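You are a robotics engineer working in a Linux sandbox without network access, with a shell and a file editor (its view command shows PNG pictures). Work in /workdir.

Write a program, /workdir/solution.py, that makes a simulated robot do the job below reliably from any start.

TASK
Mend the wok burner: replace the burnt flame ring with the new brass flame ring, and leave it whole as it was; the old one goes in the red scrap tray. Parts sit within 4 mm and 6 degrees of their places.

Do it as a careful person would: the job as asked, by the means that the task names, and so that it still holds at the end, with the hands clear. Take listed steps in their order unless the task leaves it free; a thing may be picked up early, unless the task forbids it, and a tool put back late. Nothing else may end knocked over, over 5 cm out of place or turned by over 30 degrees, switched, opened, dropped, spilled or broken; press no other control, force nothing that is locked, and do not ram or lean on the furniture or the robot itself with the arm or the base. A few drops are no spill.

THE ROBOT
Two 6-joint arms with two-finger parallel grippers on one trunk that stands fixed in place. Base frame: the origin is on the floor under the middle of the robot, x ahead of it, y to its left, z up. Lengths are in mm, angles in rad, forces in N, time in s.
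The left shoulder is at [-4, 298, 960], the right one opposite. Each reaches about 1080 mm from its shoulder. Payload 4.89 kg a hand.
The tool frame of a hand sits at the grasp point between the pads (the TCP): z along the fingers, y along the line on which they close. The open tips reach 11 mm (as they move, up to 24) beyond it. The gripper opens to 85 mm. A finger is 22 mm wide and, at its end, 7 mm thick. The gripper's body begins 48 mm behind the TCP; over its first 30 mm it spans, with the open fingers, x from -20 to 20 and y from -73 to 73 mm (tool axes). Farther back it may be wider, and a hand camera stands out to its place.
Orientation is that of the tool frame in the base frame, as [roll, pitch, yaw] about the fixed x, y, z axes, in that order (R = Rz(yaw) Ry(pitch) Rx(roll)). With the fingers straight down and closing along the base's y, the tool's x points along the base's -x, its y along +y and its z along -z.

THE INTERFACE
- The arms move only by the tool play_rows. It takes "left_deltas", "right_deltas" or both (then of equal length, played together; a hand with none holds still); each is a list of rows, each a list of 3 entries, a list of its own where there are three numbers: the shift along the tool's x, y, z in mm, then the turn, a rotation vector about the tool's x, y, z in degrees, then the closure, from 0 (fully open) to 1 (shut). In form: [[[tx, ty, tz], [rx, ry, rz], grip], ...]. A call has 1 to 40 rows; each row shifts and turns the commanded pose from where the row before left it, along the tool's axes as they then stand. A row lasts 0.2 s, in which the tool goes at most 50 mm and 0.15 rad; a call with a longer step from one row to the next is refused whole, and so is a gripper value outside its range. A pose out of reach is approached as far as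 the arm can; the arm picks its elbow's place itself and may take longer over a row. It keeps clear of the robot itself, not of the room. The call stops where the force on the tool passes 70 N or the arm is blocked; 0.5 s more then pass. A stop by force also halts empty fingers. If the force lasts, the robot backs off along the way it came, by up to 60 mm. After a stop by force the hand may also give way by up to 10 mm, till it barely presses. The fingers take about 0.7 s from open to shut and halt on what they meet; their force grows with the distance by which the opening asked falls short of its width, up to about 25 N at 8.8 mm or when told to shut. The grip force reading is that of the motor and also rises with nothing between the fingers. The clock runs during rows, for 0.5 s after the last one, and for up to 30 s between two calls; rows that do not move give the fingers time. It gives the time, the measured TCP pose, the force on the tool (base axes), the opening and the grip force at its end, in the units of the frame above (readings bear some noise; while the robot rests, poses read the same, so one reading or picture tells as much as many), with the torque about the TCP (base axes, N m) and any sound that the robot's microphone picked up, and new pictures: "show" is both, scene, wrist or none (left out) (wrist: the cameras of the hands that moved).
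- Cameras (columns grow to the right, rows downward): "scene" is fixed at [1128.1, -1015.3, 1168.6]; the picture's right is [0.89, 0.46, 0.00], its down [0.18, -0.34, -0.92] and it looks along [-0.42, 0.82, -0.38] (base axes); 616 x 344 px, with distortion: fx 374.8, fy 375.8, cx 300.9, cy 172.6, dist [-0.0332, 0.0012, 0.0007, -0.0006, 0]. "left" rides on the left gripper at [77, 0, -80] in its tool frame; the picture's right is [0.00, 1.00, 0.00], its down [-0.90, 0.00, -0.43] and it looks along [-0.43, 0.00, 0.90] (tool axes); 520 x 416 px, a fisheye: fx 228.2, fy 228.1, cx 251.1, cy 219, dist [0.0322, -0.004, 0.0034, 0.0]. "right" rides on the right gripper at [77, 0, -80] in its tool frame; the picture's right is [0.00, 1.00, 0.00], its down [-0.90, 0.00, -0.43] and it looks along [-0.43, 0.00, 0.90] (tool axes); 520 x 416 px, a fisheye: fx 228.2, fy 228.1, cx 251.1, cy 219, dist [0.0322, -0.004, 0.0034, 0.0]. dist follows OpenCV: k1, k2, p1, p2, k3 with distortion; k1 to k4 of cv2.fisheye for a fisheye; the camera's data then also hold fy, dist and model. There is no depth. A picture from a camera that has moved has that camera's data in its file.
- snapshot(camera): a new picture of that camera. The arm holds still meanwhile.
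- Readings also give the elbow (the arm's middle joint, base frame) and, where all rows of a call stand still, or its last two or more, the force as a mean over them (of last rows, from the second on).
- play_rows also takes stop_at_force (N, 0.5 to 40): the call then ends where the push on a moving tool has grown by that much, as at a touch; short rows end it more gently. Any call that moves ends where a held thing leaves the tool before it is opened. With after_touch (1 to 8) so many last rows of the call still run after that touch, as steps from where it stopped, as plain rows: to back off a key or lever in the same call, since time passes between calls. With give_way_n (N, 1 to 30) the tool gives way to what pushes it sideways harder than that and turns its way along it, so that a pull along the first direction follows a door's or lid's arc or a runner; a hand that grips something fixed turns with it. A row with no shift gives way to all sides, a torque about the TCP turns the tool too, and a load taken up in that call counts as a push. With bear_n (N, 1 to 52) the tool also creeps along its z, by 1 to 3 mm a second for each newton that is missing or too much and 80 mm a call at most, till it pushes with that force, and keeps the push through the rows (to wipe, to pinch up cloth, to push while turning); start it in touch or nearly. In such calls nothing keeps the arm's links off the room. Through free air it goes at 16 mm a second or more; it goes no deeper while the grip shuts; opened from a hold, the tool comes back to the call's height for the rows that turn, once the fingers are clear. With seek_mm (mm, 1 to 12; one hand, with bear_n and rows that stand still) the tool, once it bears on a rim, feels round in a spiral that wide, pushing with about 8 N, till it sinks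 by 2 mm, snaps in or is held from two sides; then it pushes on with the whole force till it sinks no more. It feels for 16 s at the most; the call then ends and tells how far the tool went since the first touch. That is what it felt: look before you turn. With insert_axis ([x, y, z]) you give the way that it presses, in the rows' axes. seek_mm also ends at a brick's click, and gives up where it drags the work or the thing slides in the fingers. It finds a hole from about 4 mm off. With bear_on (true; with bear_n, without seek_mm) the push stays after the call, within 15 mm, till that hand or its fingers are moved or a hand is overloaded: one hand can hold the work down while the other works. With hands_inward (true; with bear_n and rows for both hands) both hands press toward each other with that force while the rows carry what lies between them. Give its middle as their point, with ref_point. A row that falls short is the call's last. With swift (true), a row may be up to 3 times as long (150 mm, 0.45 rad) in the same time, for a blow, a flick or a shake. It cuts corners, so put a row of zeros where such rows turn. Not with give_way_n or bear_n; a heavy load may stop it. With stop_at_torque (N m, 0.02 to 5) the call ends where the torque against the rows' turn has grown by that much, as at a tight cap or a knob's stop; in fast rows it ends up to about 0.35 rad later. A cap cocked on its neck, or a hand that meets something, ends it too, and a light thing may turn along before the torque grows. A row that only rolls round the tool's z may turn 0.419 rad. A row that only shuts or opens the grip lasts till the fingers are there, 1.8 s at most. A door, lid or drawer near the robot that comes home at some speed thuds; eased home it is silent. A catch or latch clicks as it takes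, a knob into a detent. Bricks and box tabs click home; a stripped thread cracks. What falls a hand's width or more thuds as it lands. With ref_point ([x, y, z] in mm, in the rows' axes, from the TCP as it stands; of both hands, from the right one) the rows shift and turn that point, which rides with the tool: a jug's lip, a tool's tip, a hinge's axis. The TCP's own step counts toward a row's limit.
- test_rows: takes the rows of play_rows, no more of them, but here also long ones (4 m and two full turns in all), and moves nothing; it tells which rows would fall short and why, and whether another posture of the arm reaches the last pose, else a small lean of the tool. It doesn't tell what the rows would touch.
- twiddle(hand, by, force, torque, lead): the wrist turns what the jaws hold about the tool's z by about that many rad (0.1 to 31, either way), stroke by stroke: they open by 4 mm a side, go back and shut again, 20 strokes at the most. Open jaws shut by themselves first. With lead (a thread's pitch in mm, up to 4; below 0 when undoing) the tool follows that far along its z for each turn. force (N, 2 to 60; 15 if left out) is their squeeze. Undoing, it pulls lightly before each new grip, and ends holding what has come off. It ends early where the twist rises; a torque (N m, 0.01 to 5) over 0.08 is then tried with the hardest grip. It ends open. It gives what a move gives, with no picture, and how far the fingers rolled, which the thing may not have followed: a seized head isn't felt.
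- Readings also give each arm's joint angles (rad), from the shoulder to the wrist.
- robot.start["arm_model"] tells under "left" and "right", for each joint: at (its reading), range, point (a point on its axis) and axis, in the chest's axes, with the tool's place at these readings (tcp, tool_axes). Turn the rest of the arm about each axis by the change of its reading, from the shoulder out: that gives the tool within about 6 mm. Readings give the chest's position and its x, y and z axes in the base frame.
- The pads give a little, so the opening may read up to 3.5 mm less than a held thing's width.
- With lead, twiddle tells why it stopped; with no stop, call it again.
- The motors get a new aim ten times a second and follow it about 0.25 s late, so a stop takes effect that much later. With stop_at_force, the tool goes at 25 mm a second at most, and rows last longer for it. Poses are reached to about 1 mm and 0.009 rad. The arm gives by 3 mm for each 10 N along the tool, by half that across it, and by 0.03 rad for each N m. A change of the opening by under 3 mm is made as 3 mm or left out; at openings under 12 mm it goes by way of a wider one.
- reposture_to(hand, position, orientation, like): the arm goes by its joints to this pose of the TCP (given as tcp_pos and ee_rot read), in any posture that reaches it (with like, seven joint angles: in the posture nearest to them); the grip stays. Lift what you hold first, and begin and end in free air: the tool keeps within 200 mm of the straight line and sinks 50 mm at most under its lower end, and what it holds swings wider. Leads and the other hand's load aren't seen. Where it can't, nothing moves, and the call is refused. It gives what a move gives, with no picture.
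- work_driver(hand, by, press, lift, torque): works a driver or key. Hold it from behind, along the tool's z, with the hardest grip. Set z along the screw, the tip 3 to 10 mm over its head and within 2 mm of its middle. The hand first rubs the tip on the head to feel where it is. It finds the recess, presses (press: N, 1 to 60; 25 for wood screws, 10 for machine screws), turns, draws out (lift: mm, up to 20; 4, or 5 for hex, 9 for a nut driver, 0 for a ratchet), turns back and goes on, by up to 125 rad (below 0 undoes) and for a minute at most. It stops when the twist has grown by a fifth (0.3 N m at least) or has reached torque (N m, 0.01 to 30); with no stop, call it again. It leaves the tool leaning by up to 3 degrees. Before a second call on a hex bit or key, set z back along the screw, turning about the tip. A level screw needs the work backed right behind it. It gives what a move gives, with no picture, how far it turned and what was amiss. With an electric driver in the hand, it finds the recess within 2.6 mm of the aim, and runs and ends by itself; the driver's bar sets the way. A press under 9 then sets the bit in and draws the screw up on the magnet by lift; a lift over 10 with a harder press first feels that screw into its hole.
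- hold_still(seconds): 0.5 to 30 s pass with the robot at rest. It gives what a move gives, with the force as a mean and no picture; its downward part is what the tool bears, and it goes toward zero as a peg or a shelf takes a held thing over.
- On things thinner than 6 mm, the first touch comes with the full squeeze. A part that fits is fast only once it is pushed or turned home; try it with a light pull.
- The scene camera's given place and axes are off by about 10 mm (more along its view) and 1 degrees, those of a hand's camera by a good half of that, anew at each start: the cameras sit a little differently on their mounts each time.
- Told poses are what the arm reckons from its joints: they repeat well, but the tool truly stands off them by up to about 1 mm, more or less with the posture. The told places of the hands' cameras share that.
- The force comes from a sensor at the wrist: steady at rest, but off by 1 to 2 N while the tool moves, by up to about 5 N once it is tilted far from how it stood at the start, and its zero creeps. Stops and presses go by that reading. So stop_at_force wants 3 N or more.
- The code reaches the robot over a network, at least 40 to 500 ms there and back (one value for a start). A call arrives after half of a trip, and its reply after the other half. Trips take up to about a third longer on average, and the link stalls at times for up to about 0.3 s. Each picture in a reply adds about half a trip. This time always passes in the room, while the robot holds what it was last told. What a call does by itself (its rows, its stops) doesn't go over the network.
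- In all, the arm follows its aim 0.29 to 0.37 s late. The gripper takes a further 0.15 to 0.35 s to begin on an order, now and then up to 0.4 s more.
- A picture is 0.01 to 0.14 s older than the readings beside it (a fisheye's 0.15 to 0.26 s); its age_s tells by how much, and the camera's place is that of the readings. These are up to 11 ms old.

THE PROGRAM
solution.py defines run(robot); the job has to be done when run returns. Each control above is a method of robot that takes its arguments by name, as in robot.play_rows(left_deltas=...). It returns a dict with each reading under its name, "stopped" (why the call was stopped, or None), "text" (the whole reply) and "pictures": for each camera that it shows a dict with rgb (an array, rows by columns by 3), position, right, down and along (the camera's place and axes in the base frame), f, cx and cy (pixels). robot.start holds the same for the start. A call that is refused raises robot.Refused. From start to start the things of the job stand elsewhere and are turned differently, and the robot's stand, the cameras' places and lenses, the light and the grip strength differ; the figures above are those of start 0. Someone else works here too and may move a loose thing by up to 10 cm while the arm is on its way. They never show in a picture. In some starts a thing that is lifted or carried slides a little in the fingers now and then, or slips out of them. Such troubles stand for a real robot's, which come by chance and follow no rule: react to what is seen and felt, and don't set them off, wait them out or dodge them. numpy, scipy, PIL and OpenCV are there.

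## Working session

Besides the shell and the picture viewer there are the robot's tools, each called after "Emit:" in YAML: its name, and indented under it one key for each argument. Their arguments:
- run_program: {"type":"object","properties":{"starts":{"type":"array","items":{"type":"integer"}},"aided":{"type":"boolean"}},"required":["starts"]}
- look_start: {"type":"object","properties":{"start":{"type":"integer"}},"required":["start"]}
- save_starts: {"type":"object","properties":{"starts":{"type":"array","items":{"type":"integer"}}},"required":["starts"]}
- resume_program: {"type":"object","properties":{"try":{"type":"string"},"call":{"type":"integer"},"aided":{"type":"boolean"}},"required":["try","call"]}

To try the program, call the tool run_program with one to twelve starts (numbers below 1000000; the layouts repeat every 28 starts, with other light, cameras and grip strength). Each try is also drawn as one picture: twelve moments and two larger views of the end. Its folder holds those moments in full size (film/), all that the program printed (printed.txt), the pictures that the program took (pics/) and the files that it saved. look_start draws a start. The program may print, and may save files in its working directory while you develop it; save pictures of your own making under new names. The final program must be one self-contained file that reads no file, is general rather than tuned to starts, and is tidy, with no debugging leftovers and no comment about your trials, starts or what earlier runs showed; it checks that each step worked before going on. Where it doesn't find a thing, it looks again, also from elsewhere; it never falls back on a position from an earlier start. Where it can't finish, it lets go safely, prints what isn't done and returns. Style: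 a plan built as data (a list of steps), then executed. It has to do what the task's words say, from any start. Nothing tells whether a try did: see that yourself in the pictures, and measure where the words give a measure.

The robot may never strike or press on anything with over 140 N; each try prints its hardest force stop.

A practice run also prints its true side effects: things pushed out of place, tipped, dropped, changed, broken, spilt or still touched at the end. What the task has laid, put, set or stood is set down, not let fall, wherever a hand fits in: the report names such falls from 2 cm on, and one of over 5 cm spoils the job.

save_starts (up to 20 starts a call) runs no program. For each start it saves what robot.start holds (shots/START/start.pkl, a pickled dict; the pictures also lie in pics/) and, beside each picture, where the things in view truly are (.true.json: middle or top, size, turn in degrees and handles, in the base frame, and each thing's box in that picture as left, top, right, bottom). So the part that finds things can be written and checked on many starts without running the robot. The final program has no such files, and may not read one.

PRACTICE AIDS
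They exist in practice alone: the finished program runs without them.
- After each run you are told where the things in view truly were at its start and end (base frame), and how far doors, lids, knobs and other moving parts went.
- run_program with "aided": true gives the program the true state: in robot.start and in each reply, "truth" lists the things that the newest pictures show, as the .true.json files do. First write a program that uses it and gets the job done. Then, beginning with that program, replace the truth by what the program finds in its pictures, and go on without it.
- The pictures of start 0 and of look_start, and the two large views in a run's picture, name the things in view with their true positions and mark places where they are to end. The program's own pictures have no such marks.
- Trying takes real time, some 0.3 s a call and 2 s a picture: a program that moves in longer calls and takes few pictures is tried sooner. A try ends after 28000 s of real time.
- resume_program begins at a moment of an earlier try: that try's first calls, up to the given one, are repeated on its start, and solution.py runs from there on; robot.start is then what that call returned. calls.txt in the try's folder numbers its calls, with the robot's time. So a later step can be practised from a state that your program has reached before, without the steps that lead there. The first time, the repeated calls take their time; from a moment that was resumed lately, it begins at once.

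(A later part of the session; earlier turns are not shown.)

Emit:
run_program:
  starts: [2,3,4,5,6,7,8,9,10,11,12,15]

```text
start 2: the program ran to its end; ended at 27 s after 12 calls; force stops 0; side effects: none; picture: runs/016_start2/film.png
truly, at the start (base frame, mm): wok burner frame middle [858.0, -231.0, 782.0], turned -34.0 degrees; wind shield middle [863.0, -223.0, 821.0], turned -34.0 degrees; brass flame ring middle [617.0, -133.0, 751.0], turned 160.0 degrees; burner cap middle [863.0, -223.0, 826.0], turned -34.0 degrees; pan support middle [911.0, -154.0, 840.0], turned 56.0 degrees; pan support middle [779.0, -217.0, 840.0], turned 176.0 degrees; pan support middle [900.0, -299.0, 840.0], turned -64.0 degrees; burnt flame ring middle [863.0, -223.0, 811.0], turned -34.0 degrees; red scrap tray top [1041.0, -444.0, 744.0], turned -26.0 degrees; slotted block middle [700.0, 7.0, 753.0], turned -45.0 degrees
truly, at the end (base frame, mm): wok burner frame middle [858.0, -231.0, 782.0], turned -34.0 degrees; wind shield middle [863.0, -223.0, 821.0], turned -34.0 degrees; brass flame ring middle [617.0, -133.0, 751.0], turned 160.0 degrees; burner cap middle [863.0, -223.0, 826.0], turned -34.0 degrees; pan support middle [911.0, -154.0, 840.0], turned 56.0 degrees; pan support middle [779.0, -217.0, 840.0], turned 176.0 degrees; pan support middle [900.0, -299.0, 840.0], turned -64.0 degrees; burnt flame ring middle [863.0, -223.0, 811.0], turned -34.0 degrees; red scrap tray top [1041.0, -444.0, 744.0], turned -26.0 degrees; slotted block middle [700.0, 7.0, 753.0], turned -45.0 degrees
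Traceback (most recent call last):
  File "solution.py", line 1289, in run
    _run(REC)
    ~~~~^^^^^
  File "solution.py", line 1253, in run
    fitter.survey(robot)
    ~~~~~~~~~~~~~^^^^^^^
  File "solution.py", line 983, in survey
    pictures = self.find_burner(robot)
  File "solution.py", line 970, in find_burner
    raise Failure('the burner is not to be found')
<run_path>.Failure: the burner is not to be found

real 63 cpu 14 calls 12

start 3: the program ran to its end; ended at 536 s after 229 calls; force stops 0; side effects: none; picture: runs/016_start3/film.png
truly, at the start (base frame, mm): wok burner frame middle [801.0, 242.0, 782.0], turned 13.0 degrees; wind shield middle [799.0, 251.0, 821.0], turned 13.0 degrees; brass flame ring middle [506.0, 175.0, 751.0], turned -119.0 degrees; burner cap middle [799.0, 251.0, 826.0], turned 13.0 degrees; pan support middle [781.0, 333.0, 840.0], turned 103.0 degrees; pan support middle [737.0, 194.0, 840.0], turned -137.0 degrees; pan support middle [880.0, 226.0, 840.0], turned -17.0 degrees; burnt flame ring middle [799.0, 251.0, 811.0], turned 13.0 degrees; red scrap tray top [1100.0, 292.0, 744.0], turned -10.0 degrees; slotted block middle [540.0, 350.0, 753.0], turned 0.0 degrees
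truly, at the end (base frame, mm): wok burner frame middle [801.0, 242.0, 782.0], turned 13.0 degrees; wind shield middle [799.0, 251.0, 821.0], turned 13.0 degrees; brass flame ring middle [799.0, 251.0, 811.0], turned -122.0 degrees; burner cap middle [799.0, 251.0, 826.0], turned 13.0 degrees; pan support middle [781.0, 334.0, 840.0], turned 103.0 degrees; pan support middle [737.0, 194.0, 840.0], turned -137.0 degrees; pan support middle [880.0, 226.0, 840.0], turned -17.0 degrees; burnt flame ring middle [1094.0, 291.0, 755.0], turned 4.0 degrees; red scrap tray top [1100.0, 292.0, 744.0], turned -10.0 degrees; leaflet middle [787.0, 591.0, 873.0], turned 16.0 degrees; slotted block middle [540.0, 350.0, 753.0], turned 0.0 degrees; red scrap tray middle [1100.0, 292.0, 751.0], turned -10.0 degrees
real 628 cpu 54 calls 229

start 4: the program ran to its end; ended at 280 s after 125 calls; force stops 0; side effects: burner burnt is still touched; picture: runs/016_start4/film.png
truly, at the start (base frame, mm): wok burner frame middle [812.0, 325.0, 782.0], turned 11.0 degrees; wind shield middle [810.0, 334.0, 821.0], turned 11.0 degrees; brass flame ring middle [555.0, 260.0, 751.0], turned 22.0 degrees; burner cap middle [810.0, 334.0, 826.0], turned 11.0 degrees; pan support middle [793.0, 416.0, 840.0], turned 101.0 degrees; pan support middle [746.0, 278.0, 840.0], turned -139.0 degrees; pan support middle [890.0, 307.0, 840.0], turned -19.0 degrees; burnt flame ring middle [810.0, 334.0, 811.0], turned 11.0 degrees; red scrap tray top [1098.0, 266.0, 744.0], turned -24.0 degrees; slotted block middle [540.0, 400.0, 753.0], turned 0.0 degrees
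truly, at the end (base frame, mm): wok burner frame middle [812.0, 325.0, 782.0], turned 11.0 degrees; wind shield middle [582.0, 562.0, 755.0], turned 16.0 degrees; brass flame ring middle [555.0, 260.0, 751.0], turned 22.0 degrees; burner cap middle [942.0, 440.0, 753.0], turned 15.0 degrees; pan support middle [541.0, 381.0, 782.0], turned 90.0 degrees; pan support middle [606.0, 382.0, 782.0], turned 90.0 degrees; pan support middle [476.0, 380.0, 782.0], turned 90.0 degrees; burnt flame ring middle [1084.0, 262.0, 756.0], turned 11.0 degrees; red scrap tray top [1098.0, 266.0, 744.0], turned -24.0 degrees; red scrap tray middle [1098.0, 266.0, 751.0], turned -24.0 degrees; leaflet middle [919.0, 617.0, 873.0], turned 0.0 degrees
Traceback (most recent call last):
  File "solution.py", line 1289, in run
    _run(REC)
    ~~~~^^^^^
  File "solution.py", line 1256, in run
    fitter.do(step)
    ~~~~~~~~~^^^^^^
  File "solution.py", line 1220, in do
    raise Failure('no luck')
<run_path>.Failure: no luck

real 387 cpu 44 calls 125

start 5: the program ran to its end; ended at 594 s after 230 calls; force stops 0; side effects: none; picture: runs/016_start5/film.png
truly, at the start (base frame, mm): wok burner frame middle [759.0, -361.0, 782.0], turned -35.0 degrees; wind shield middle [764.0, -354.0, 821.0], turned -35.0 degrees; brass flame ring middle [490.0, -271.0, 751.0], turned 133.0 degrees; burner cap middle [764.0, -354.0, 826.0], turned -35.0 degrees; pan support middle [812.0, -285.0, 840.0], turned 55.0 degrees; pan support middle [680.0, -347.0, 840.0], turned 175.0 degrees; pan support middle [801.0, -430.0, 840.0], turned -65.0 degrees; burnt flame ring middle [764.0, -354.0, 811.0], turned -35.0 degrees; red scrap tray top [963.0, -601.0, 744.0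], turned -42.0 degrees; slotted block middle [629.0, -134.0, 753.0], turned -45.0 degrees
truly, at the end (base frame, mm): wok burner frame middle [759.0, -361.0, 782.0], turned -35.0 degrees; wind shield middle [765.0, -354.0, 821.0], turned -33.0 degrees; brass flame ring middle [765.0, -354.0, 811.0], turned 129.0 degrees; burner cap middle [765.0, -355.0, 826.0], turned -25.0 degrees; pan support middle [813.0, -284.0, 840.0], turned 55.0 degrees; pan support middle [681.0, -347.0, 840.0], turned 176.0 degrees; pan support middle [800.0, -431.0, 840.0], turned -64.0 degrees; burnt flame ring middle [964.0, -603.0, 755.0], turned -27.0 degrees; red scrap tray top [963.0, -601.0, 744.0], turned -42.0 degrees; leaflet middle [1056.0, -215.0, 873.0], turned -57.0 degrees; slotted block middle [630.0, -135.0, 753.0], turned -45.0 degrees; red scrap tray middle [963.0, -601.0, 751.0], turned -42.0 degrees
real 691 cpu 52 calls 230

start 6: the program ran to its end; ended at 313 s after 142 calls; force stops 0; side effects: burner support1 is still touched; picture: runs/016_start6/film.png
truly, at the start (base frame, mm): wok burner frame middle [784.0, -341.0, 782.0], turned -47.0 degrees; wind shield middle [790.0, -334.0, 821.0], turned -47.0 degrees; brass flame ring middle [506.0, -227.0, 751.0], turned 176.0 degrees; burner cap middle [790.0, -334.0, 826.0], turned -47.0 degrees; pan support middle [852.0, -277.0, 840.0], turned 43.0 degrees; pan support middle [709.0, -310.0, 840.0], turned 163.0 degrees; pan support middle [809.0, -417.0, 840.0], turned -77.0 degrees; burnt flame ring middle [790.0, -334.0, 811.0], turned -47.0 degrees; red scrap tray top [968.0, -530.0, 744.0], turned -13.0 degrees; slotted block middle [629.0, -134.0, 753.0], turned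 -45.0 degrees
truly, at the end (base frame, mm): wok burner frame middle [784.0, -341.0, 782.0], turned -47.0 degrees; wind shield middle [789.0, -334.0, 821.0], turned -47.0 degrees; brass flame ring middle [506.0, -227.0, 751.0], turned 176.0 degrees; burner cap middle [790.0, -334.0, 826.0], turned -47.0 degrees; pan support middle [618.0, -146.0, 782.0], turned 46.0 degrees; pan support middle [667.0, -192.0, 794.0], turned 46.0 degrees; pan support middle [809.0, -417.0, 840.0], turned -77.0 degrees; burnt flame ring middle [790.0, -334.0, 811.0], turned -47.0 degrees; red scrap tray top [968.0, -530.0, 744.0], turned -13.0 degrees; slotted block middle [631.0, -132.0, 753.0], turned -44.0 degrees; leaflet middle [1026.0, -187.0, 873.0], turned -51.0 degrees
Traceback (most recent call last):
  File "solution.py", line 1289, in run
    _run(REC)
    ~~~~^^^^^
  File "solution.py", line 1256, in run
    fitter.do(step)
    ~~~~~~~~~^^^^^^
  File "solution.py", line 1220, in do
    raise Failure('no luck')
<run_path>.Failure: no luck

real 352 cpu 14 calls 142

start 7: the program ran to its end; ended at 483 s after 228 calls; force stops 0; side effects: none; picture: runs/016_start7/film.png
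truly, at the start (base frame, mm): wok burner frame middle [767.0, -361.0, 782.0], turned -54.0 degrees; wind shield middle [774.0, -356.0, 821.0], turned -54.0 degrees; brass flame ring middle [498.0, -254.0, 751.0], turned 85.0 degrees; burner cap middle [774.0, -356.0, 826.0], turned -54.0 degrees; pan support middle [842.0, -306.0, 840.0], turned 36.0 degrees; pan support middle [696.0, -322.0, 840.0], turned 156.0 degrees; pan support middle [783.0, -440.0, 840.0], turned -84.0 degrees; burnt flame ring middle [774.0, -356.0, 811.0], turned -54.0 degrees; red scrap tray top [904.0, -607.0, 744.0], turned -29.0 degrees; slotted block middle [629.0, -134.0, 753.0], turned -45.0 degrees
truly, at the end (base frame, mm): wok burner frame middle [767.0, -361.0, 782.0], turned -54.0 degrees; wind shield middle [774.0, -356.0, 821.0], turned -53.0 degrees; brass flame ring middle [774.0, -356.0, 811.0], turned 92.0 degrees; burner cap middle [774.0, -356.0, 826.0], turned -53.0 degrees; pan support middle [842.0, -305.0, 840.0], turned 36.0 degrees; pan support middle [697.0, -322.0, 840.0], turned 157.0 degrees; pan support middle [784.0, -440.0, 840.0], turned -83.0 degrees; burnt flame ring middle [902.0, -608.0, 755.0], turned -59.0 degrees; red scrap tray top [904.0, -607.0, 744.0], turned -29.0 degrees; leaflet middle [979.0, -152.0, 873.0], turned -45.0 degrees; slotted block middle [628.0, -134.0, 753.0], turned -45.0 degrees; red scrap tray middle [904.0, -607.0, 751.0], turned -29.0 degrees
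real 585 cpu 53 calls 228

start 8: the program ran to its end; ended at 509 s after 228 calls; force stops 0; side effects: none; picture: runs/016_start8/film.png
truly, at the start (base frame, mm): wok burner frame middle [763.0, -334.0, 782.0], turned -40.0 degrees; wind shield middle [769.0, -327.0, 821.0], turned -40.0 degrees; brass flame ring middle [497.0, -233.0, 751.0], turned -127.0 degrees; burner cap middle [769.0, -327.0, 826.0], turned -40.0 degrees; pan support middle [824.0, -263.0, 840.0], turned 50.0 degrees; pan support middle [686.0, -312.0, 840.0], turned 170.0 degrees; pan support middle [797.0, -407.0, 840.0], turned -70.0 degrees; burnt flame ring middle [769.0, -327.0, 811.0], turned -40.0 degrees; red scrap tray top [939.0, -514.0, 744.0], turned -55.0 degrees; slotted block middle [629.0, -134.0, 753.0], turned -45.0 degrees
truly, at the end (base frame, mm): wok burner frame middle [763.0, -334.0, 782.0], turned -40.0 degrees; wind shield middle [769.0, -327.0, 821.0], turned -39.0 degrees; brass flame ring middle [768.0, -327.0, 811.0], turned -123.0 degrees; burner cap middle [769.0, -328.0, 826.0], turned -40.0 degrees; pan support middle [824.0, -263.0, 840.0], turned 50.0 degrees; pan support middle [686.0, -312.0, 840.0], turned 170.0 degrees; pan support middle [798.0, -407.0, 840.0], turned -70.0 degrees; burnt flame ring middle [939.0, -512.0, 755.0], turned -39.0 degrees; red scrap tray top [939.0, -514.0, 744.0], turned -55.0 degrees; leaflet middle [1108.0, -220.0, 873.0], turned -46.0 degrees; slotted block middle [629.0, -134.0, 753.0], turned -45.0 degrees; red scrap tray middle [939.0, -514.0, 751.0], turned -55.0 degrees
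real 588 cpu 48 calls 228

start 9: the program ran to its end; ended at 615 s after 231 calls; force stops 0; side effects: none; picture: runs/016_start9/film.png
truly, at the start (base frame, mm): wok burner frame middle [788.0, -339.0, 782.0], turned -48.0 degrees; wind shield middle [794.0, -333.0, 821.0], turned -48.0 degrees; brass flame ring middle [521.0, -254.0, 751.0], turned -133.0 degrees; burner cap middle [794.0, -333.0, 826.0], turned -48.0 degrees; pan support middle [857.0, -276.0, 840.0], turned 42.0 degrees; pan support middle [714.0, -307.0, 840.0], turned 162.0 degrees; pan support middle [812.0, -416.0, 840.0], turned -78.0 degrees; burnt flame ring middle [794.0, -333.0, 811.0], turned -48.0 degrees; red scrap tray top [889.0, -600.0, 744.0], turned -80.0 degrees; slotted block middle [629.0, -134.0, 753.0], turned -45.0 degrees
truly, at the end (base frame, mm): wok burner frame middle [788.0, -339.0, 782.0], turned -48.0 degrees; wind shield middle [794.0, -333.0, 821.0], turned -48.0 degrees; brass flame ring middle [794.0, -333.0, 811.0], turned -138.0 degrees; burner cap middle [795.0, -333.0, 826.0], turned -48.0 degrees; pan support middle [857.0, -276.0, 840.0], turned 41.0 degrees; pan support middle [715.0, -306.0, 840.0], turned 162.0 degrees; pan support middle [813.0, -416.0, 840.0], turned -78.0 degrees; burnt flame ring middle [888.0, -600.0, 755.0], turned -50.0 degrees; red scrap tray top [889.0, -600.0, 744.0], turned -80.0 degrees; leaflet middle [1038.0, -180.0, 873.0], turned -51.0 degrees; slotted block middle [630.0, -134.0, 753.0], turned -45.0 degrees; red scrap tray middle [889.0, -600.0, 751.0], turned -80.0 degrees
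real 660 cpu 49 calls 231

start 10: the program ran to its end; ended at 574 s after 248 calls; force stops 0; side effects: burner support0 is still touched; picture: runs/016_start10/film.png
truly, at the start (base frame, mm): wok burner frame middle [848.0, -232.0, 782.0], turned -59.0 degrees; wind shield middle [856.0, -227.0, 821.0], turned -59.0 degrees; brass flame ring middle [593.0, -84.0, 751.0], turned 169.0 degrees; burner cap middle [856.0, -227.0, 826.0], turned -59.0 degrees; pan support middle [928.0, -184.0, 840.0], turned 31.0 degrees; pan support middle [782.0, -186.0, 840.0], turned 151.0 degrees; pan support middle [857.0, -312.0, 840.0], turned -89.0 degrees; burnt flame ring middle [856.0, -227.0, 811.0], turned -59.0 degrees; red scrap tray top [1001.0, -483.0, 744.0], turned -34.0 degrees; slotted block middle [700.0, 7.0, 753.0], turned -45.0 degrees
truly, at the end (base frame, mm): wok burner frame middle [848.0, -232.0, 782.0], turned -59.0 degrees; wind shield middle [856.0, -228.0, 821.0], turned -58.0 degrees; brass flame ring middle [856.0, -227.0, 811.0], turned 172.0 degrees; burner cap middle [855.0, -227.0, 826.0], turned -60.0 degrees; pan support middle [927.0, -186.0, 865.0], turned 31.0 degrees; pan support middle [782.0, -185.0, 840.0], turned 151.0 degrees; pan support middle [857.0, -311.0, 840.0], turned -90.0 degrees; burnt flame ring middle [987.0, -484.0, 755.0], turned -48.0 degrees; red scrap tray top [1001.0, -483.0, 744.0], turned -34.0 degrees; leaflet middle [1122.0, -38.0, 873.0], turned -39.0 degrees; slotted block middle [700.0, 7.0, 753.0], turned -45.0 degrees; red scrap tray middle [1001.0, -483.0, 751.0], turned -34.0 degrees
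Traceback (most recent call last):
  File "solution.py", line 1289, in run
    _run(REC)
    ~~~~^^^^^
  File "solution.py", line 1256, in run
    fitter.do(step)
    ~~~~~~~~~^^^^^^
  File "solution.py", line 1220, in do
    raise Failure('no luck')
<run_path>.Failure: no luck

real 665 cpu 50 calls 248

start 11: the program ran to its end; ended at 28 s after 12 calls; force stops 0; side effects: none; picture: runs/016_start11/film.png
truly, at the start (base frame, mm): wok burner frame middle [800.0, 250.0, 782.0], turned -7.0 degrees; wind shield middle [801.0, 259.0, 821.0], turned -7.0 degrees; brass flame ring middle [580.0, 178.0, 751.0], turned 30.0 degrees; burner cap middle [801.0, 259.0, 826.0], turned -7.0 degrees; pan support middle [811.0, 342.0, 840.0], turned 83.0 degrees; pan support middle [723.0, 225.0, 840.0], turned -157.0 degrees; pan support middle [869.0, 208.0, 840.0], turned -37.0 degrees; burnt flame ring middle [801.0, 259.0, 811.0], turned -7.0 degrees; red scrap tray top [1047.0, 198.0, 744.0], turned 6.0 degrees; slotted block middle [540.0, 350.0, 753.0], turned 0.0 degrees; leaflet middle [926.0, 553.0, 873.0], turned 10.0 degrees
truly, at the end (base frame, mm): wok burner frame middle [800.0, 250.0, 782.0], turned -7.0 degrees; wind shield middle [801.0, 259.0, 821.0], turned -7.0 degrees; brass flame ring middle [580.0, 178.0, 751.0], turned 30.0 degrees; burner cap middle [801.0, 259.0, 826.0], turned -7.0 degrees; pan support middle [811.0, 342.0, 840.0], turned 83.0 degrees; pan support middle [723.0, 225.0, 840.0], turned -157.0 degrees; pan support middle [869.0, 208.0, 840.0], turned -37.0 degrees; burnt flame ring middle [801.0, 259.0, 811.0], turned -7.0 degrees; red scrap tray top [1047.0, 198.0, 744.0], turned 6.0 degrees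; slotted block middle [540.0, 350.0, 753.0], turned 0.0 degrees; leaflet middle [926.0, 553.0, 873.0], turned 10.0 degrees
Traceback (most recent call last):
  File "solution.py", line 1289, in run
    _run(REC)
    ~~~~^^^^^
  File "solution.py", line 1253, in run
    fitter.survey(robot)
    ~~~~~~~~~~~~~^^^^^^^
  File "solution.py", line 983, in survey
    pictures = self.find_burner(robot)
  File "solution.py", line 970, in find_burner
    raise Failure('the burner is not to be found')
<run_path>.Failure: the burner is not to be found

real 53 cpu 16 calls 12

start 12: the program ran to its end; ended at 501 s after 231 calls; force stops 0; side effects: none; picture: runs/016_start12/film.png
truly, at the start (base frame, mm): wok burner frame middle [768.0, -362.0, 782.0], turned -57.0 degrees; wind shield middle [775.0, -357.0, 821.0], turned -57.0 degrees; brass flame ring middle [518.0, -199.0, 751.0], turned 61.0 degrees; burner cap middle [775.0, -357.0, 826.0], turned -57.0 degrees; pan support middle [846.0, -311.0, 840.0], turned 33.0 degrees; pan support middle [700.0, -320.0, 840.0], turned 153.0 degrees; pan support middle [781.0, -442.0, 840.0], turned -87.0 degrees; burnt flame ring middle [775.0, -357.0, 811.0], turned -57.0 degrees; red scrap tray top [1009.0, -562.0, 744.0], turned -57.0 degrees; slotted block middle [629.0, -134.0, 753.0], turned -45.0 degrees
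truly, at the end (base frame, mm): wok burner frame middle [768.0, -362.0, 782.0], turned -57.0 degrees; wind shield middle [775.0, -357.0, 821.0], turned -56.0 degrees; brass flame ring middle [776.0, -357.0, 811.0], turned 66.0 degrees; burner cap middle [776.0, -358.0, 826.0], turned -57.0 degrees; pan support middle [846.0, -310.0, 840.0], turned 33.0 degrees; pan support middle [700.0, -319.0, 840.0], turned 153.0 degrees; pan support middle [780.0, -442.0, 840.0], turned -87.0 degrees; burnt flame ring middle [996.0, -563.0, 755.0], turned -57.0 degrees; red scrap tray top [1009.0, -562.0, 744.0], turned -57.0 degrees; leaflet middle [976.0, -174.0, 873.0], turned -44.0 degrees; slotted block middle [628.0, -133.0, 753.0], turned -45.0 degrees; red scrap tray middle [1009.0, -562.0, 751.0], turned -57.0 degrees
real 622 cpu 58 calls 231

start 15: the program ran to its end; ended at 220 s after 120 calls; force stops 0; side effects: burner support2 is still touched; picture: runs/016_start15/film.png
truly, at the start (base frame, mm): wok burner frame middle [773.0, 357.0, 782.0], turned 11.0 degrees; wind shield middle [771.0, 366.0, 821.0], turned 11.0 degrees; brass flame ring middle [554.0, 258.0, 751.0], turned 9.0 degrees; burner cap middle [771.0, 366.0, 826.0], turned 11.0 degrees; pan support middle [755.0, 449.0, 840.0], turned 101.0 degrees; pan support middle [708.0, 310.0, 840.0], turned -139.0 degrees; pan support middle [851.0, 338.0, 840.0], turned -19.0 degrees; burnt flame ring middle [771.0, 366.0, 811.0], turned 11.0 degrees; red scrap tray top [1044.0, 328.0, 744.0], turned -6.0 degrees; slotted block middle [490.0, 400.0, 753.0], turned 0.0 degrees
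truly, at the end (base frame, mm): wok burner frame middle [773.0, 357.0, 782.0], turned 11.0 degrees; wind shield middle [771.0, 366.0, 821.0], turned 11.0 degrees; brass flame ring middle [554.0, 258.0, 751.0], turned 9.0 degrees; burner cap middle [771.0, 366.0, 826.0], turned 11.0 degrees; pan support middle [490.0, 381.0, 782.0], turned 90.0 degrees; pan support middle [555.0, 380.0, 782.0], turned 90.0 degrees; pan support middle [428.0, 375.0, 804.0], turned 90.0 degrees; burnt flame ring middle [771.0, 366.0, 811.0], turned 11.0 degrees; red scrap tray top [1044.0, 328.0, 744.0], turned -6.0 degrees; slotted block middle [490.0, 400.0, 753.0], turned 0.0 degrees
Traceback (most recent call last):
  File "solution.py", line 1289, in run
    _run(REC)
    ~~~~^^^^^
  File "solution.py", line 1256, in run
    fitter.do(step)
    ~~~~~~~~~^^^^^^
  File "solution.py", line 1220, in do
    raise Failure('no luck')
<run_path>.Failure: no luck

real 285 cpu 16 calls 120
```

```bash
cd /workdir; cat > tools/sum.sh <<'E'
#!/bin/bash
for d in /workdir/runs/$1*; do echo "## $(basename $d) steps $(grep -c '==' $d/notes.txt) taps $(grep -c 'lower' $d/notes.txt)"; grep -E "LOST|MISHAP|NOT SEATED|STOP|FAIL" $d/notes.txt | cut -c1-${2:-260}; awk '/search/ && n {print} /==/{n=1}' $d/notes.txt | cut -c1-150; done
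E
chmod +x tools/sum.sh; tools/sum.sh 016
```

```text
## 016_start10 steps 12 taps 18
[248] MISHAP the pan support 1 does not go home
[248] MISHAP the pan support 1 cannot get to its place as it is held
[248] MISHAP the pan support 1 cannot get to its place as it is held
[248] MISHAP the pan support 1 cannot get to its place as it is held
## 016_start11 steps 0 taps 0
## 016_start12 steps 12 taps 12
## 016_start15 steps 3 taps 16
[91] MISHAP the pan support 3 does not go home
[120] MISHAP the pan support 3 does not go home
[120] MISHAP the pan support 3 cannot get to its place as it is held
[120] MISHAP the pan support 3 cannot get to its place as it is held
## 016_start2 steps 0 taps 0
## 016_start3 steps 12 taps 12
## 016_start4 steps 6 taps 7
[118] MISHAP the burnt flame ring does not go home
[125] MISHAP the burnt flame ring does not go home
[125] MISHAP the burnt flame ring cannot get to its place as it is held
[125] MISHAP the burnt flame ring cannot get to its place as it is held
## 016_start5 steps 12 taps 12
## 016_start6 steps 2 taps 22
[43] MISHAP something is in the way
[79] MISHAP the pan support 2 does not go home
[113] MISHAP the pan support 2 does not go home
[142] MISHAP the pan support 2 does not go home
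## 016_start7 steps 12 taps 12
## 016_start8 steps 12 taps 12
## 016_start9 steps 12 taps 13
```

```bash
cd /workdir/runs; cat 016_start2/notes.txt 016_start11/notes.txt | cut -c1-140; echo; sed -n '/support 2 in/,$p' 016_start6/notes.txt | grep -v steer | head -22| cut -c1-140; echo;  sed -n '/support 1 back/,$p' 016_start10/notes.txt | grep -v steer | head -14| cut -c1-140; echo; sed -n '/support 3 in/,$p' 016_start15/notes.txt | grep -v steer | head -16| cut -c1-140; echo; sed -n '/burnt/,$p' 016_start4/notes.txt | grep -v steer | head -14| cut -c1-140
```

```text
[4] search burner frame [0.43, 0.45, 0.39, 0.33] <861.0 -223.1 734.6|0.0 0.0 175.3>
[8] search burner frame [0.41, 0.39, 0.43, 0.28] <871.4 -233.4 736.0|-0.4 -0.1 174.9>
[12] search burner frame [0.42, 0.39, 0.44, 0.28] <867.4 -226.5 729.2|-0.4 -0.0 176.3>
[4] search burner frame [0.39, 0.38, 0.36, 0.22] <800.8 264.5 743.4|-0.0 0.1 82.6>
[8] search burner frame [0.34, 0.34, 0.32, 0.19] <801.5 263.6 743.6|-0.1 -0.2 -157.9>
[12] search burner frame [0.33, 0.33, 0.31, 0.16] <801.6 263.5 743.1|-0.1 0.0 -157.5>

[31] == put the pan support 2 in the slotted block
[35] track burner frame 0.76 <0.4 -0.3 0.1|-0.1 0.0 0.1>
[35] take pan support 2 (3.141592653589793, 0.0) -0.3 0.69
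[39] grip 11.9 [-0.1, 0.4, 0.0] <0.1 0.2 0.9|-0.1 -0.2 0.1>
[43] MISHAP something is in the way
[45] held pan support 2 0.47 <-0.0 -0.4 0.4|0.0 -3.0 -0.0>
[45] track slotted block 0.83 <0.4 0.1 -0.1|0.0 0.0 0.2>
[47] held pan support 2 0.52 <-0.6 -0.1 -0.6|-0.1 0.2 -0.0>
[47] track slotted block 0.79 <0.3 -0.2 -0.1|-0.0 -0.0 0.2>
[49] held pan support 2 0.47 <-0.1 -0.1 1.6|-0.1 -2.6 -0.0>
[49] track slotted block 0.75 <0.3 0.0 -0.0|-0.0 0.0 -0.1>
[52] lower (0, 0) 14.6 F [  7.   -0.2 -30. ] at [-0.3  0.1 15. ]
[57] lower (0, 1.0) 14.5 F [-0.4 -0.8  1.3] at [-0.3  1.4 14.9]
[61] lower (0, -1.0) 14.5 F [-0.5  0.4  0.2] at [-0.6  0.5 14.9]
[65] lower (2, 0) 15.6 F [-0.1 -0.1  0.6] at [ 1.6  0.4 16. ]
[70] lower (-2, 0) 13.2 F [-0.8  0.1  0.8] at [-2.5 -0.  13.6]
[74] lower (0, 2.0) 15.4 F [0.1 0.1 0.2] at [ 0.   2.2 15.8]
[78] lower (0, -2.0) 16.4 F [ 0.8  1.8 -0. ] at [ 0.6 -0.2 16.8]
[79] MISHAP the pan support 2 does not go home
[83] held pan support 2 0.38 <-1.9 -0.2 -1.9|0.1 -0.6 0.0>
[83] track slotted block 0.8 <1.1 0.8 0.2|0.0 0.0 0.5>
[87] lower (0, 0) 18.6 F [-0.9 -0.4  0.6] at [ 0.3 -0.1 19. ]

[212] == put the pan support 1 back in its socket
[216] track slotted block 0.9 <-0.2 -0.2 0.2|-0.0 -0.0 -0.0>
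[216] take pan support 1 (3.141592653589793, -0.15000000000000002) -2.34 0.8
[220] grip 12.0 [-0.9, 0.2, -0.3] <-0.8 -0.4 -0.1|-0.2 -0.2 -0.1>
[225] held pan support 1 0.56 <1.7 0.6 0.5|-0.1 3.8 0.0>
[225] track burner frame 0.88 <0.0 -0.1 -0.0|0.1 -0.0 -0.2>
[227] lower (0, 0) 19.6 F [-0.2  0.4  0.3] at [ 0.  -0.5 19.8]
[231] lower (0, 1.0) 19.5 F [0.4 0.7 2.8] at [-0.1  1.2 19.7]
[234] lower (0, -1.0) 19.4 F [ 0.5  0.4 -0.1] at [ 0.5 -1.3 19.6]
[237] lower (2, 0) 16.2 F [ 2.  -0.4 -0. ] at [ 2.7 -0.4 16.4]
[240] lower (-2, 0) 19.8 F [-0.3  0.5  2.4] at [-2.1  0.  20. ]
[243] lower (0, 2.0) 19.8 F [-1.2  0.1  0.6] at [-0.1  1.6 20. ]
[247] lower (0, -2.0) 19.0 F [0.9 0.3 0.6] at [ 1.  -1.8 19.2]
[248] MISHAP the pan support 1 does not go home

[51] == put the pan support 3 in the slotted block
[55] track burner frame 0.7 <-0.5 0.4 -0.7|0.0 -0.1 -0.3>
[55] take pan support 3 (3.141592653589793, -0.44999999999999996) 2.81 0.68
[59] grip 11.8 [0.0, 1.0, -0.8] <0.4 -0.0 -1.3|-0.2 -0.4 -0.0>
[64] held pan support 3 0.6 <2.1 -0.3 -0.7|0.0 3.6 -0.1>
[64] track slotted block 0.81 <-0.1 -0.1 -0.1|-0.1 0.0 -0.1>
[66] lower (0, 0) 21.7 F [ 0.5 -0.4  2.2] at [-0.1 -0.3 21.4]
[70] lower (0, 1.0) 22.0 F [0.1 0.1 0.2] at [ 0.3  1.1 21.7]
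[73] lower (0, -1.0) 21.8 F [0.1 0.2 0.6] at [ 0.3 -1.1 21.5]
[78] lower (2, 0) 18.5 F [-0.1 -0.2  0.2] at [ 2.8 -0.6 18.2]
[81] lower (-2, 0) 21.9 F [-0.  -0.1  0.4] at [-2.2 -0.2 21.6]
[85] lower (0, 2.0) 21.9 F [0.  0.5 0.6] at [ 0.5  2.2 21.6]
[90] lower (0, -2.0) 21.2 F [-0.3 -0.3  0.6] at [ 1.  -1.7 20.9]
[91] MISHAP the pan support 3 does not go home
[95] held pan support 3 0.66 <2.4 -0.0 -1.8|0.0 4.0 -0.2>
[95] track slotted block 0.91 <0.0 -0.0 0.1|-0.0 0.0 0.2>

[103] == put the burnt flame ring in the scrap tray
[105] track burner frame 0.74 <0.7 0.4 0.3|0.1 0.0 0.0>
[105] take burnt flame ring (1, 0.6) -0.32 0.55
[109] grip 25.2 [1.5, -3.9, 0.9] <-0.0 -0.4 -0.6|0.0 -0.1 0.0>
[114] held burnt flame ring 0.44 <3.7 2.4 -3.2|1.9 -1.9 -0.2>
[114] track scrap tray 0.53 <-0.2 -0.8 -0.5|-0.0 -0.0 -0.0>
[117] lower (0, 0) 5.7 F [-0.1 -1.1 -3. ] at [ 0.2 -0.2  5.4]
[118] MISHAP the burnt flame ring does not go home
[120] held burnt flame ring 0.62 <0.7 0.1 3.9|0.1 -1.6 0.0>
[120] track scrap tray 0.53 <0.4 -0.2 -0.0|0.0 0.0 -0.0>
[124] lower (0, 0) 2.6 F [ 0.2 -0.   1.9] at [-0.4 -0.1  2.3]
[125] MISHAP the burnt flame ring does not go home
[125] MISHAP the burnt flame ring cannot get to its place as it is held
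[125] MISHAP the burnt flame ring cannot get to its place as it is held
```

```bash
cd /workdir && wc -l src/*.py && cat src/a_head.py src/b_shapes.py
```

```text
   79 src/a_head.py
  229 src/b_shapes.py
  303 src/c_vision.py
  116 src/d_arm.py
   63 src/e_grasps.py
  233 src/f_cell.py
  234 src/g_job.py
 1257 total
"""Mend the wok burner: swap the burnt flame ring for the brass one.

The parts are found by fitting their known shapes to the edges in the hand cameras' pictures.
The job is a list of steps, each of which brings one part to one place and is checked by sight.
Poses are 4x4 matrices; lengths are in mm and angles in rad.
"""
from dataclasses import dataclass, field
from functools import lru_cache
from itertools import product

import cv2
import numpy as np
from scipy.spatial.transform import Rotation

TABLE = 740.0
UP = np.array([0.0, 0.0, 1.0])


class Failure(Exception):
    """A step could not be done."""


# ---------------------------------------------------------------- poses

def shift(x=0.0, y=0.0, z=0.0):
    pose = np.eye(4)
    pose[:3, 3] = x, y, z
    return pose


def turn(x=0.0, y=0.0, z=0.0):
    """The pose that turns by this rotation vector."""
    pose = np.eye(4)
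    pose[:3, :3] = cv2.Rodrigues(np.array([x, y, z], float))[0]
    return pose


def placed(position, axes):
    pose = np.eye(4)
    pose[:3, :3], pose[:3, 3] = axes, position
    return pose


def inverse(pose):
    return placed(-pose[:3, 3] @ pose[:3, :3], pose[:3, :3].T)


def carry(pose, points):
    return np.asarray(points, float) @ pose[:3, :3].T + pose[:3, 3]


def raised(pose, height):
    return shift(z=height) @ pose


def rotation_vector(pose):
    return Rotation.from_matrix(pose[:3, :3]).as_rotvec()


def bearing(vector):
    return np.arctan2(vector[1], vector[0])


def wrapped(angle):
    return (angle + np.pi) % (2 * np.pi) - np.pi


def angle_between(a, b):
    return np.arccos(np.clip(a @ b, -1, 1))


def circle(count):
    return np.linspace(0, 2 * np.pi, count, endpoint=False)


def fingers_down(heading=0.0, pitch=0.0):
    """Tool axes with the camera behind the heading and the fingers swung toward it by pitch."""
    return turn(z=heading) @ turn(y=np.pi - pitch)


# ---------------------------------------------------------------- shapes

def rectangle(a0, a1, b0, b1):
    return [(a0, b0), (a1, b0), (a1, b1), (a0, b1)]


def spaced(a, b, step, inset=0.0):
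    """Points about a step apart on the line from a to b, keeping off its ends by inset."""
    a, b = np.asarray(a, float), np.asarray(b, float)
    length = np.linalg.norm(b - a)
    inset = min(inset, length / 3)
    count = max(2, int(round((length - 2 * inset) / step)) + 1)
    return a + np.linspace(inset, length - inset, count)[:, None] * (b - a) / length


def outline_distance(outline, a, b):
    """Signed distance of points (a, b) from a polygon, negative inside."""
    nearest, inside = np.inf, False
    for (a0, b0), (a1, b1) in zip(outline, np.roll(outline, -1, 0)):
        da, db = a1 - a0, b1 - b0
        along = np.clip(((a - a0) * da + (b - b0) * db) / (da * da + db * db), 0, 1)
        nearest = np.minimum(nearest, np.hypot(a - a0 - along * da, b - b0 - along * db))
        if db:
            inside = inside ^ (((b0 > b) != (b1 > b)) & (a < a0 + (b - b0) * da / db))
    return np.where(inside, -nearest, nearest)


class Solid:
    """An outline in the x-z plane, swept round z or, given half a width, spread along y."""

    CELL, PAD = 0.5, 40.0

    def __init__(self, outline, half=None, at=np.eye(4), plain=()):
        """plain lists the outline's corners that show no edge."""
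        self.outline, self.half, self.at, self.plain = np.array(outline, float), half, at, plain
        self.raster = None

    def distance(self, points):
        if self.raster is None:
            outline = self.outline.copy()
            if self.half is None:
                outline[outline[:, 0] == 0, 0] = -self.PAD
            self.low, high = outline.min(0) - self.PAD, outline.max(0) + self.PAD
            a, b = (np.arange(*span, self.CELL) for span in zip(self.low, high))
            self.raster = outline_distance(outline, a[:, None], b[None, :])
        x, y, z = np.moveaxis(carry(inverse(self.at), points), -1, 0)
        a = np.hypot(x, y) if self.half is None else x
        i, j = (np.clip((value - low) / self.CELL + 0.5, 0, size - 1).astype(int)
                for value, low, size in zip((a, z), self.low, self.raster.shape))
        flat = self.raster[i, j]
        return flat if self.half is None else np.maximum(flat, abs(y) - self.half)

    def edges(self):
        """Rows of a point on an edge and the edge's direction there."""
        corners = [corner for k, corner in enumerate(self.outline) if k not in self.plain]
        if self.half is None:
            rows = [(r * np.cos(a), r * np.sin(a), z, -np.sin(a), np.cos(a), 0)
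                    for r, z in corners if r for a in circle(int(24 + 0.6 * r))]
            rows = np.reshape(rows, (-1, 6))
        else:
            lines = [((x, -self.half, z), (x, self.half, z)) for x, z in corners]
            lines += [((a[0], y, a[1]), (b[0], y, b[1])) for y in (-self.half, self.half)
                      for a, b in zip(self.outline, np.roll(self.outline, -1, 0))]
            rows = np.vstack([line_edge(a, b) for a, b in lines])
        return np.hstack([carry(self.at, rows[:, :3]), rows[:, 3:] @ self.at[:3, :3].T])

    def skin(self, step):
        """Points all over the surface."""
        rim = np.vstack([spaced(a, b, step)
                         for a, b in zip(self.outline, np.roll(self.outline, -1, 0))])
        if self.half is None:
            points = [(r * np.cos(a), r * np.sin(a), z) for r, z in rim
                      for a in circle(int(6.3 * r / step) + 1)]
        else:
            low, high = self.outline.min(0), self.outline.max(0)
            face = np.mgrid[low[0]:high[0]:step, low[1]:high[1]:step].reshape(2, -1).T
            face = face[outline_distance(self.outline, *face.T) < -step / 3]
            across = spaced([-self.half], [self.half], step)[:, 0]
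            points = [(x, y, z) for y in across for x, z in rim]
            points += [(x, y, z) for y in across[[0, -1]] for x, z in face]
        return carry(self.at, points)


def line_edge(a, b):
    length = np.linalg.norm(np.subtract(b, a))
    points = spaced(a, b, min(length / 6, 4 + length / 40) if length > 8 else 4, inset=2 + length / 20)
    return np.hstack([points, np.tile(np.subtract(b, a) / length, (len(points), 1))])


def rim_edges(half_x, half_y, at):
    """The four edges round a level rectangle."""
    corners = carry(at, [(x, y, 0) for x, y in rectangle(-half_x, half_x, -half_y, half_y)])
    return np.vstack([line_edge(a, b) for a, b in zip(corners, np.roll(corners, -1, 0))])


class Shape:
    """The form of a thing. It looks the same when turned by period about z; 0 means round."""

    def __init__(self, solids, period, hue=None, marks=(), edges=None, step=7.0):
        """hue is that of its paint, if it has any; marks are edges beside those of its solids."""
        self.solids, self.period, self.hue = solids, period, hue
        self.skin = np.vstack([solid.skin(step) for solid in solids])
        self.low, self.high = self.skin.min(0), self.skin.max(0)
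        self.middle = (self.low + self.high) / 2
        self.radius = np.hypot(*self.skin[:, :2].T).max()
        rows = np.vstack([*(edges or [solid.edges() for solid in solids]), *marks])
        rows = rows[self.distance(rows[:, :3]) > -0.6]
        self.edges, self.tangents = rows[:, :3], rows[:, 3:]

    def distance(self, points):
        """Signed distance of points from the surface, told as far as Solid.PAD."""
        near = np.all((points > self.low - Solid.PAD) & (points < self.high + Solid.PAD), axis=-1)
        result = np.full(near.shape, Solid.PAD)
        if near.any():
            points = points[near]
            result[near] = np.min([solid.distance(points) for solid in self.solids], axis=0)
        return np.minimum(result, Solid.PAD)

    def alike(self, pose, other, distance, angle):
        """Whether two poses of this shape differ by less than that distance and angle."""
        change = inverse(other) @ pose
        yaw = wrapped(bearing(change[:3, 0]) * 2 * np.pi / self.period) if self.period else 0
        return (np.linalg.norm(carry(change, self.middle) - self.middle) < distance
                and angle_between(change[:3, 2], UP) < angle
                and abs(yaw) * self.period / (2 * np.pi) < angle)


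SOCKETS = [turn(z=a) @ shift(104, 0, 85) for a in circle(3)]
SLOTS = [shift(0, y, 27) for y in (0, -65, 65)]
RING_SEAT, SHIELD_SEAT, CAP_SEAT = shift(z=60), shift(z=66.2), shift(z=82)
TRAY_FLOOR, TRAY_INSIDE = 4.0, (70.0, 80.0)

FRAME = Shape(
    [Solid(rectangle(96.8, 111, 47.2, 62)),
     Solid([(0, 50.7), (56, 50.7), (56, 60), (19.5, 60), (19.5, 67), (0, 67)], plain=(3, 4)),
     Solid(rectangle(-146, -124, 14, 38), 11),
     *(Solid(outline, half, turn(z=a)) for a in circle(3) for outline, half in [
         (rectangle(86, 122, 46, 85), 14),
         (rectangle(50, 90, 42, 50.7), 7),
         ([(113, 0), (127.3, 0), (118, 46), (97.5, 46)], 8.2)])],
    period=2 * np.pi, hue=3.55, marks=[rim_edges(11, 7, socket) for socket in SOCKETS])
SUPPORT = Shape(
    [Solid([(-14, 0), (14, 0), (17, 46.2), (13, 50), (-55.7, 25.8), (-55.7, 17), (-14, 17)], 6),
     Solid([(-8, -20), (8, -20), (10, -18), (10, 1), (-10, 1), (-10, -18)], 6)],
    period=2 * np.pi)
RING_BODY = [Solid([(21.3, 0), (52, 0), (52, 6.3), (44, 6.3), (44, 20.3), (42, 22), (23.5, 22),
                    (21.8, 20.3)], plain=(3, 5, 6))]
BURNT_RING = Shape(RING_BODY, period=0)
BRASS_RING = Shape(RING_BODY, period=0, hue=0.87)
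SHIELD = Shape(
    [Solid([(45, 0), (78, 0), (78, 30), (73.8, 30), (73.8, 3.4), (45, 3.4)], plain=(4,))], period=0)
CAP = Shape(
    [Solid([(0, -9), (20, -9), (20, 0), (25.8, 0), (25.8, 13), (14, 16), (0, 17)], plain=(2, 5))],
    period=0)
BLOCK = Shape([Solid(rectangle(-37.5, 37.5, 0, 27), 95.2)], period=np.pi, hue=0.45,
              marks=[rim_edges(10.7, 6.5, slot) for slot in SLOTS])
TRAY = Shape(
    [Solid([(-74, 0), (74, 0), (74, 21.5), (70, 21.5), (70, 4), (-70, 4), (-70, 21.5), (-74, 21.5)], 84),
     *(Solid(rectangle(80, 84, 0, 21.5), 74, turn(z=a)) for a in (np.pi / 2, -np.pi / 2))],
    period=np.pi, hue=0.0,
    edges=[rim_edges(74, 84, shift(z=21.5)), rim_edges(74, 84, shift(z=2)),
           rim_edges(70, 80, shift(z=21.5))])
TABLE_TOP = Shape([Solid(rectangle(-600, 600, -1, 0), 350)], period=np.pi, step=50.0,
                  edges=[rim_edges(600, 350, np.eye(4))])
LEAFLET = Shape([Solid([(-96, 0), (96, 0), (43, 264)], 210)], period=2 * np.pi, step=12.0,
                edges=[line_edge((x, -210, z), (x, 210, z)) for x, z in ((-96, 1), (43, 264))]
                + [line_edge((-96, y, 1), (43, y, 264))[::4] for y in (-210, 210)])


def fingertip_reach(opening):
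    """How far the fingertips reach beyond the TCP."""
    return np.sqrt(57 ** 2 - (opening / 2 - 5.5) ** 2) - 32.6


@lru_cache(maxsize=None)
def hand_skin(opening, step):
    """Points on the gripper, the hand camera and the wrist, in the tool's frame."""
    pad, tip = opening / 2, fingertip_reach(opening)
    finger = [(pad, tip), (pad + 7, tip), (pad + 13, tip - 6), (pad + 13, tip - 45), (pad, tip - 45)]
    links = [(pad + 2, tip - 42), (pad + 30, tip - 44), (72, -67), (72, -92), (10, -92)]
    solids = [Solid(outline, half, turn(z=side * np.pi / 2)) for side in (-1, 1)
              for outline, half in ((finger, 11), (links, 19))]
    solids += [Solid(rectangle(-20, 20, -100, -48), 40),
               Solid([(0, -240), (45, -240), (40, -100), (0, -100)]),
               Solid(rectangle(63, 100, -113, -80), 25),
               Solid(rectangle(-60, -35, -122, -82), 20)]
    return np.vstack([solid.skin(step) for solid in solids])


@dataclass(eq=False)
class Thing:
    """Something on the table or in the hand. Its pose is given in its parent's frame, if any."""

    name: str
    shape: Shape
    local: np.ndarray = None
    parent: 'Thing' = None

    @property
    def pose(self):
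        return self.local if self.parent is None else self.parent.pose @ self.local

    @property
    def root(self):
        return self if self.parent is None else self.parent.root

    @property
    def middle(self):
        return carry(self.pose, self.shape.middle)

    def put(self, pose, parent):
        self.parent = parent
        self.local = pose if parent is None else inverse(parent.pose) @ pose

    def rides_on(self, other):
        return self is other or (self.parent is not None and self.parent.rides_on(other))

    def distance(self, points):
        return self.shape.distance(carry(inverse(self.pose), points))


def distance_to(things, points):
    """Distance of points from the nearest of the things."""
    nearest = np.full(points.shape[:-1], Solid.PAD)
    for thing in things:
        nearest = np.minimum(nearest, thing.distance(points))
    return nearest
```

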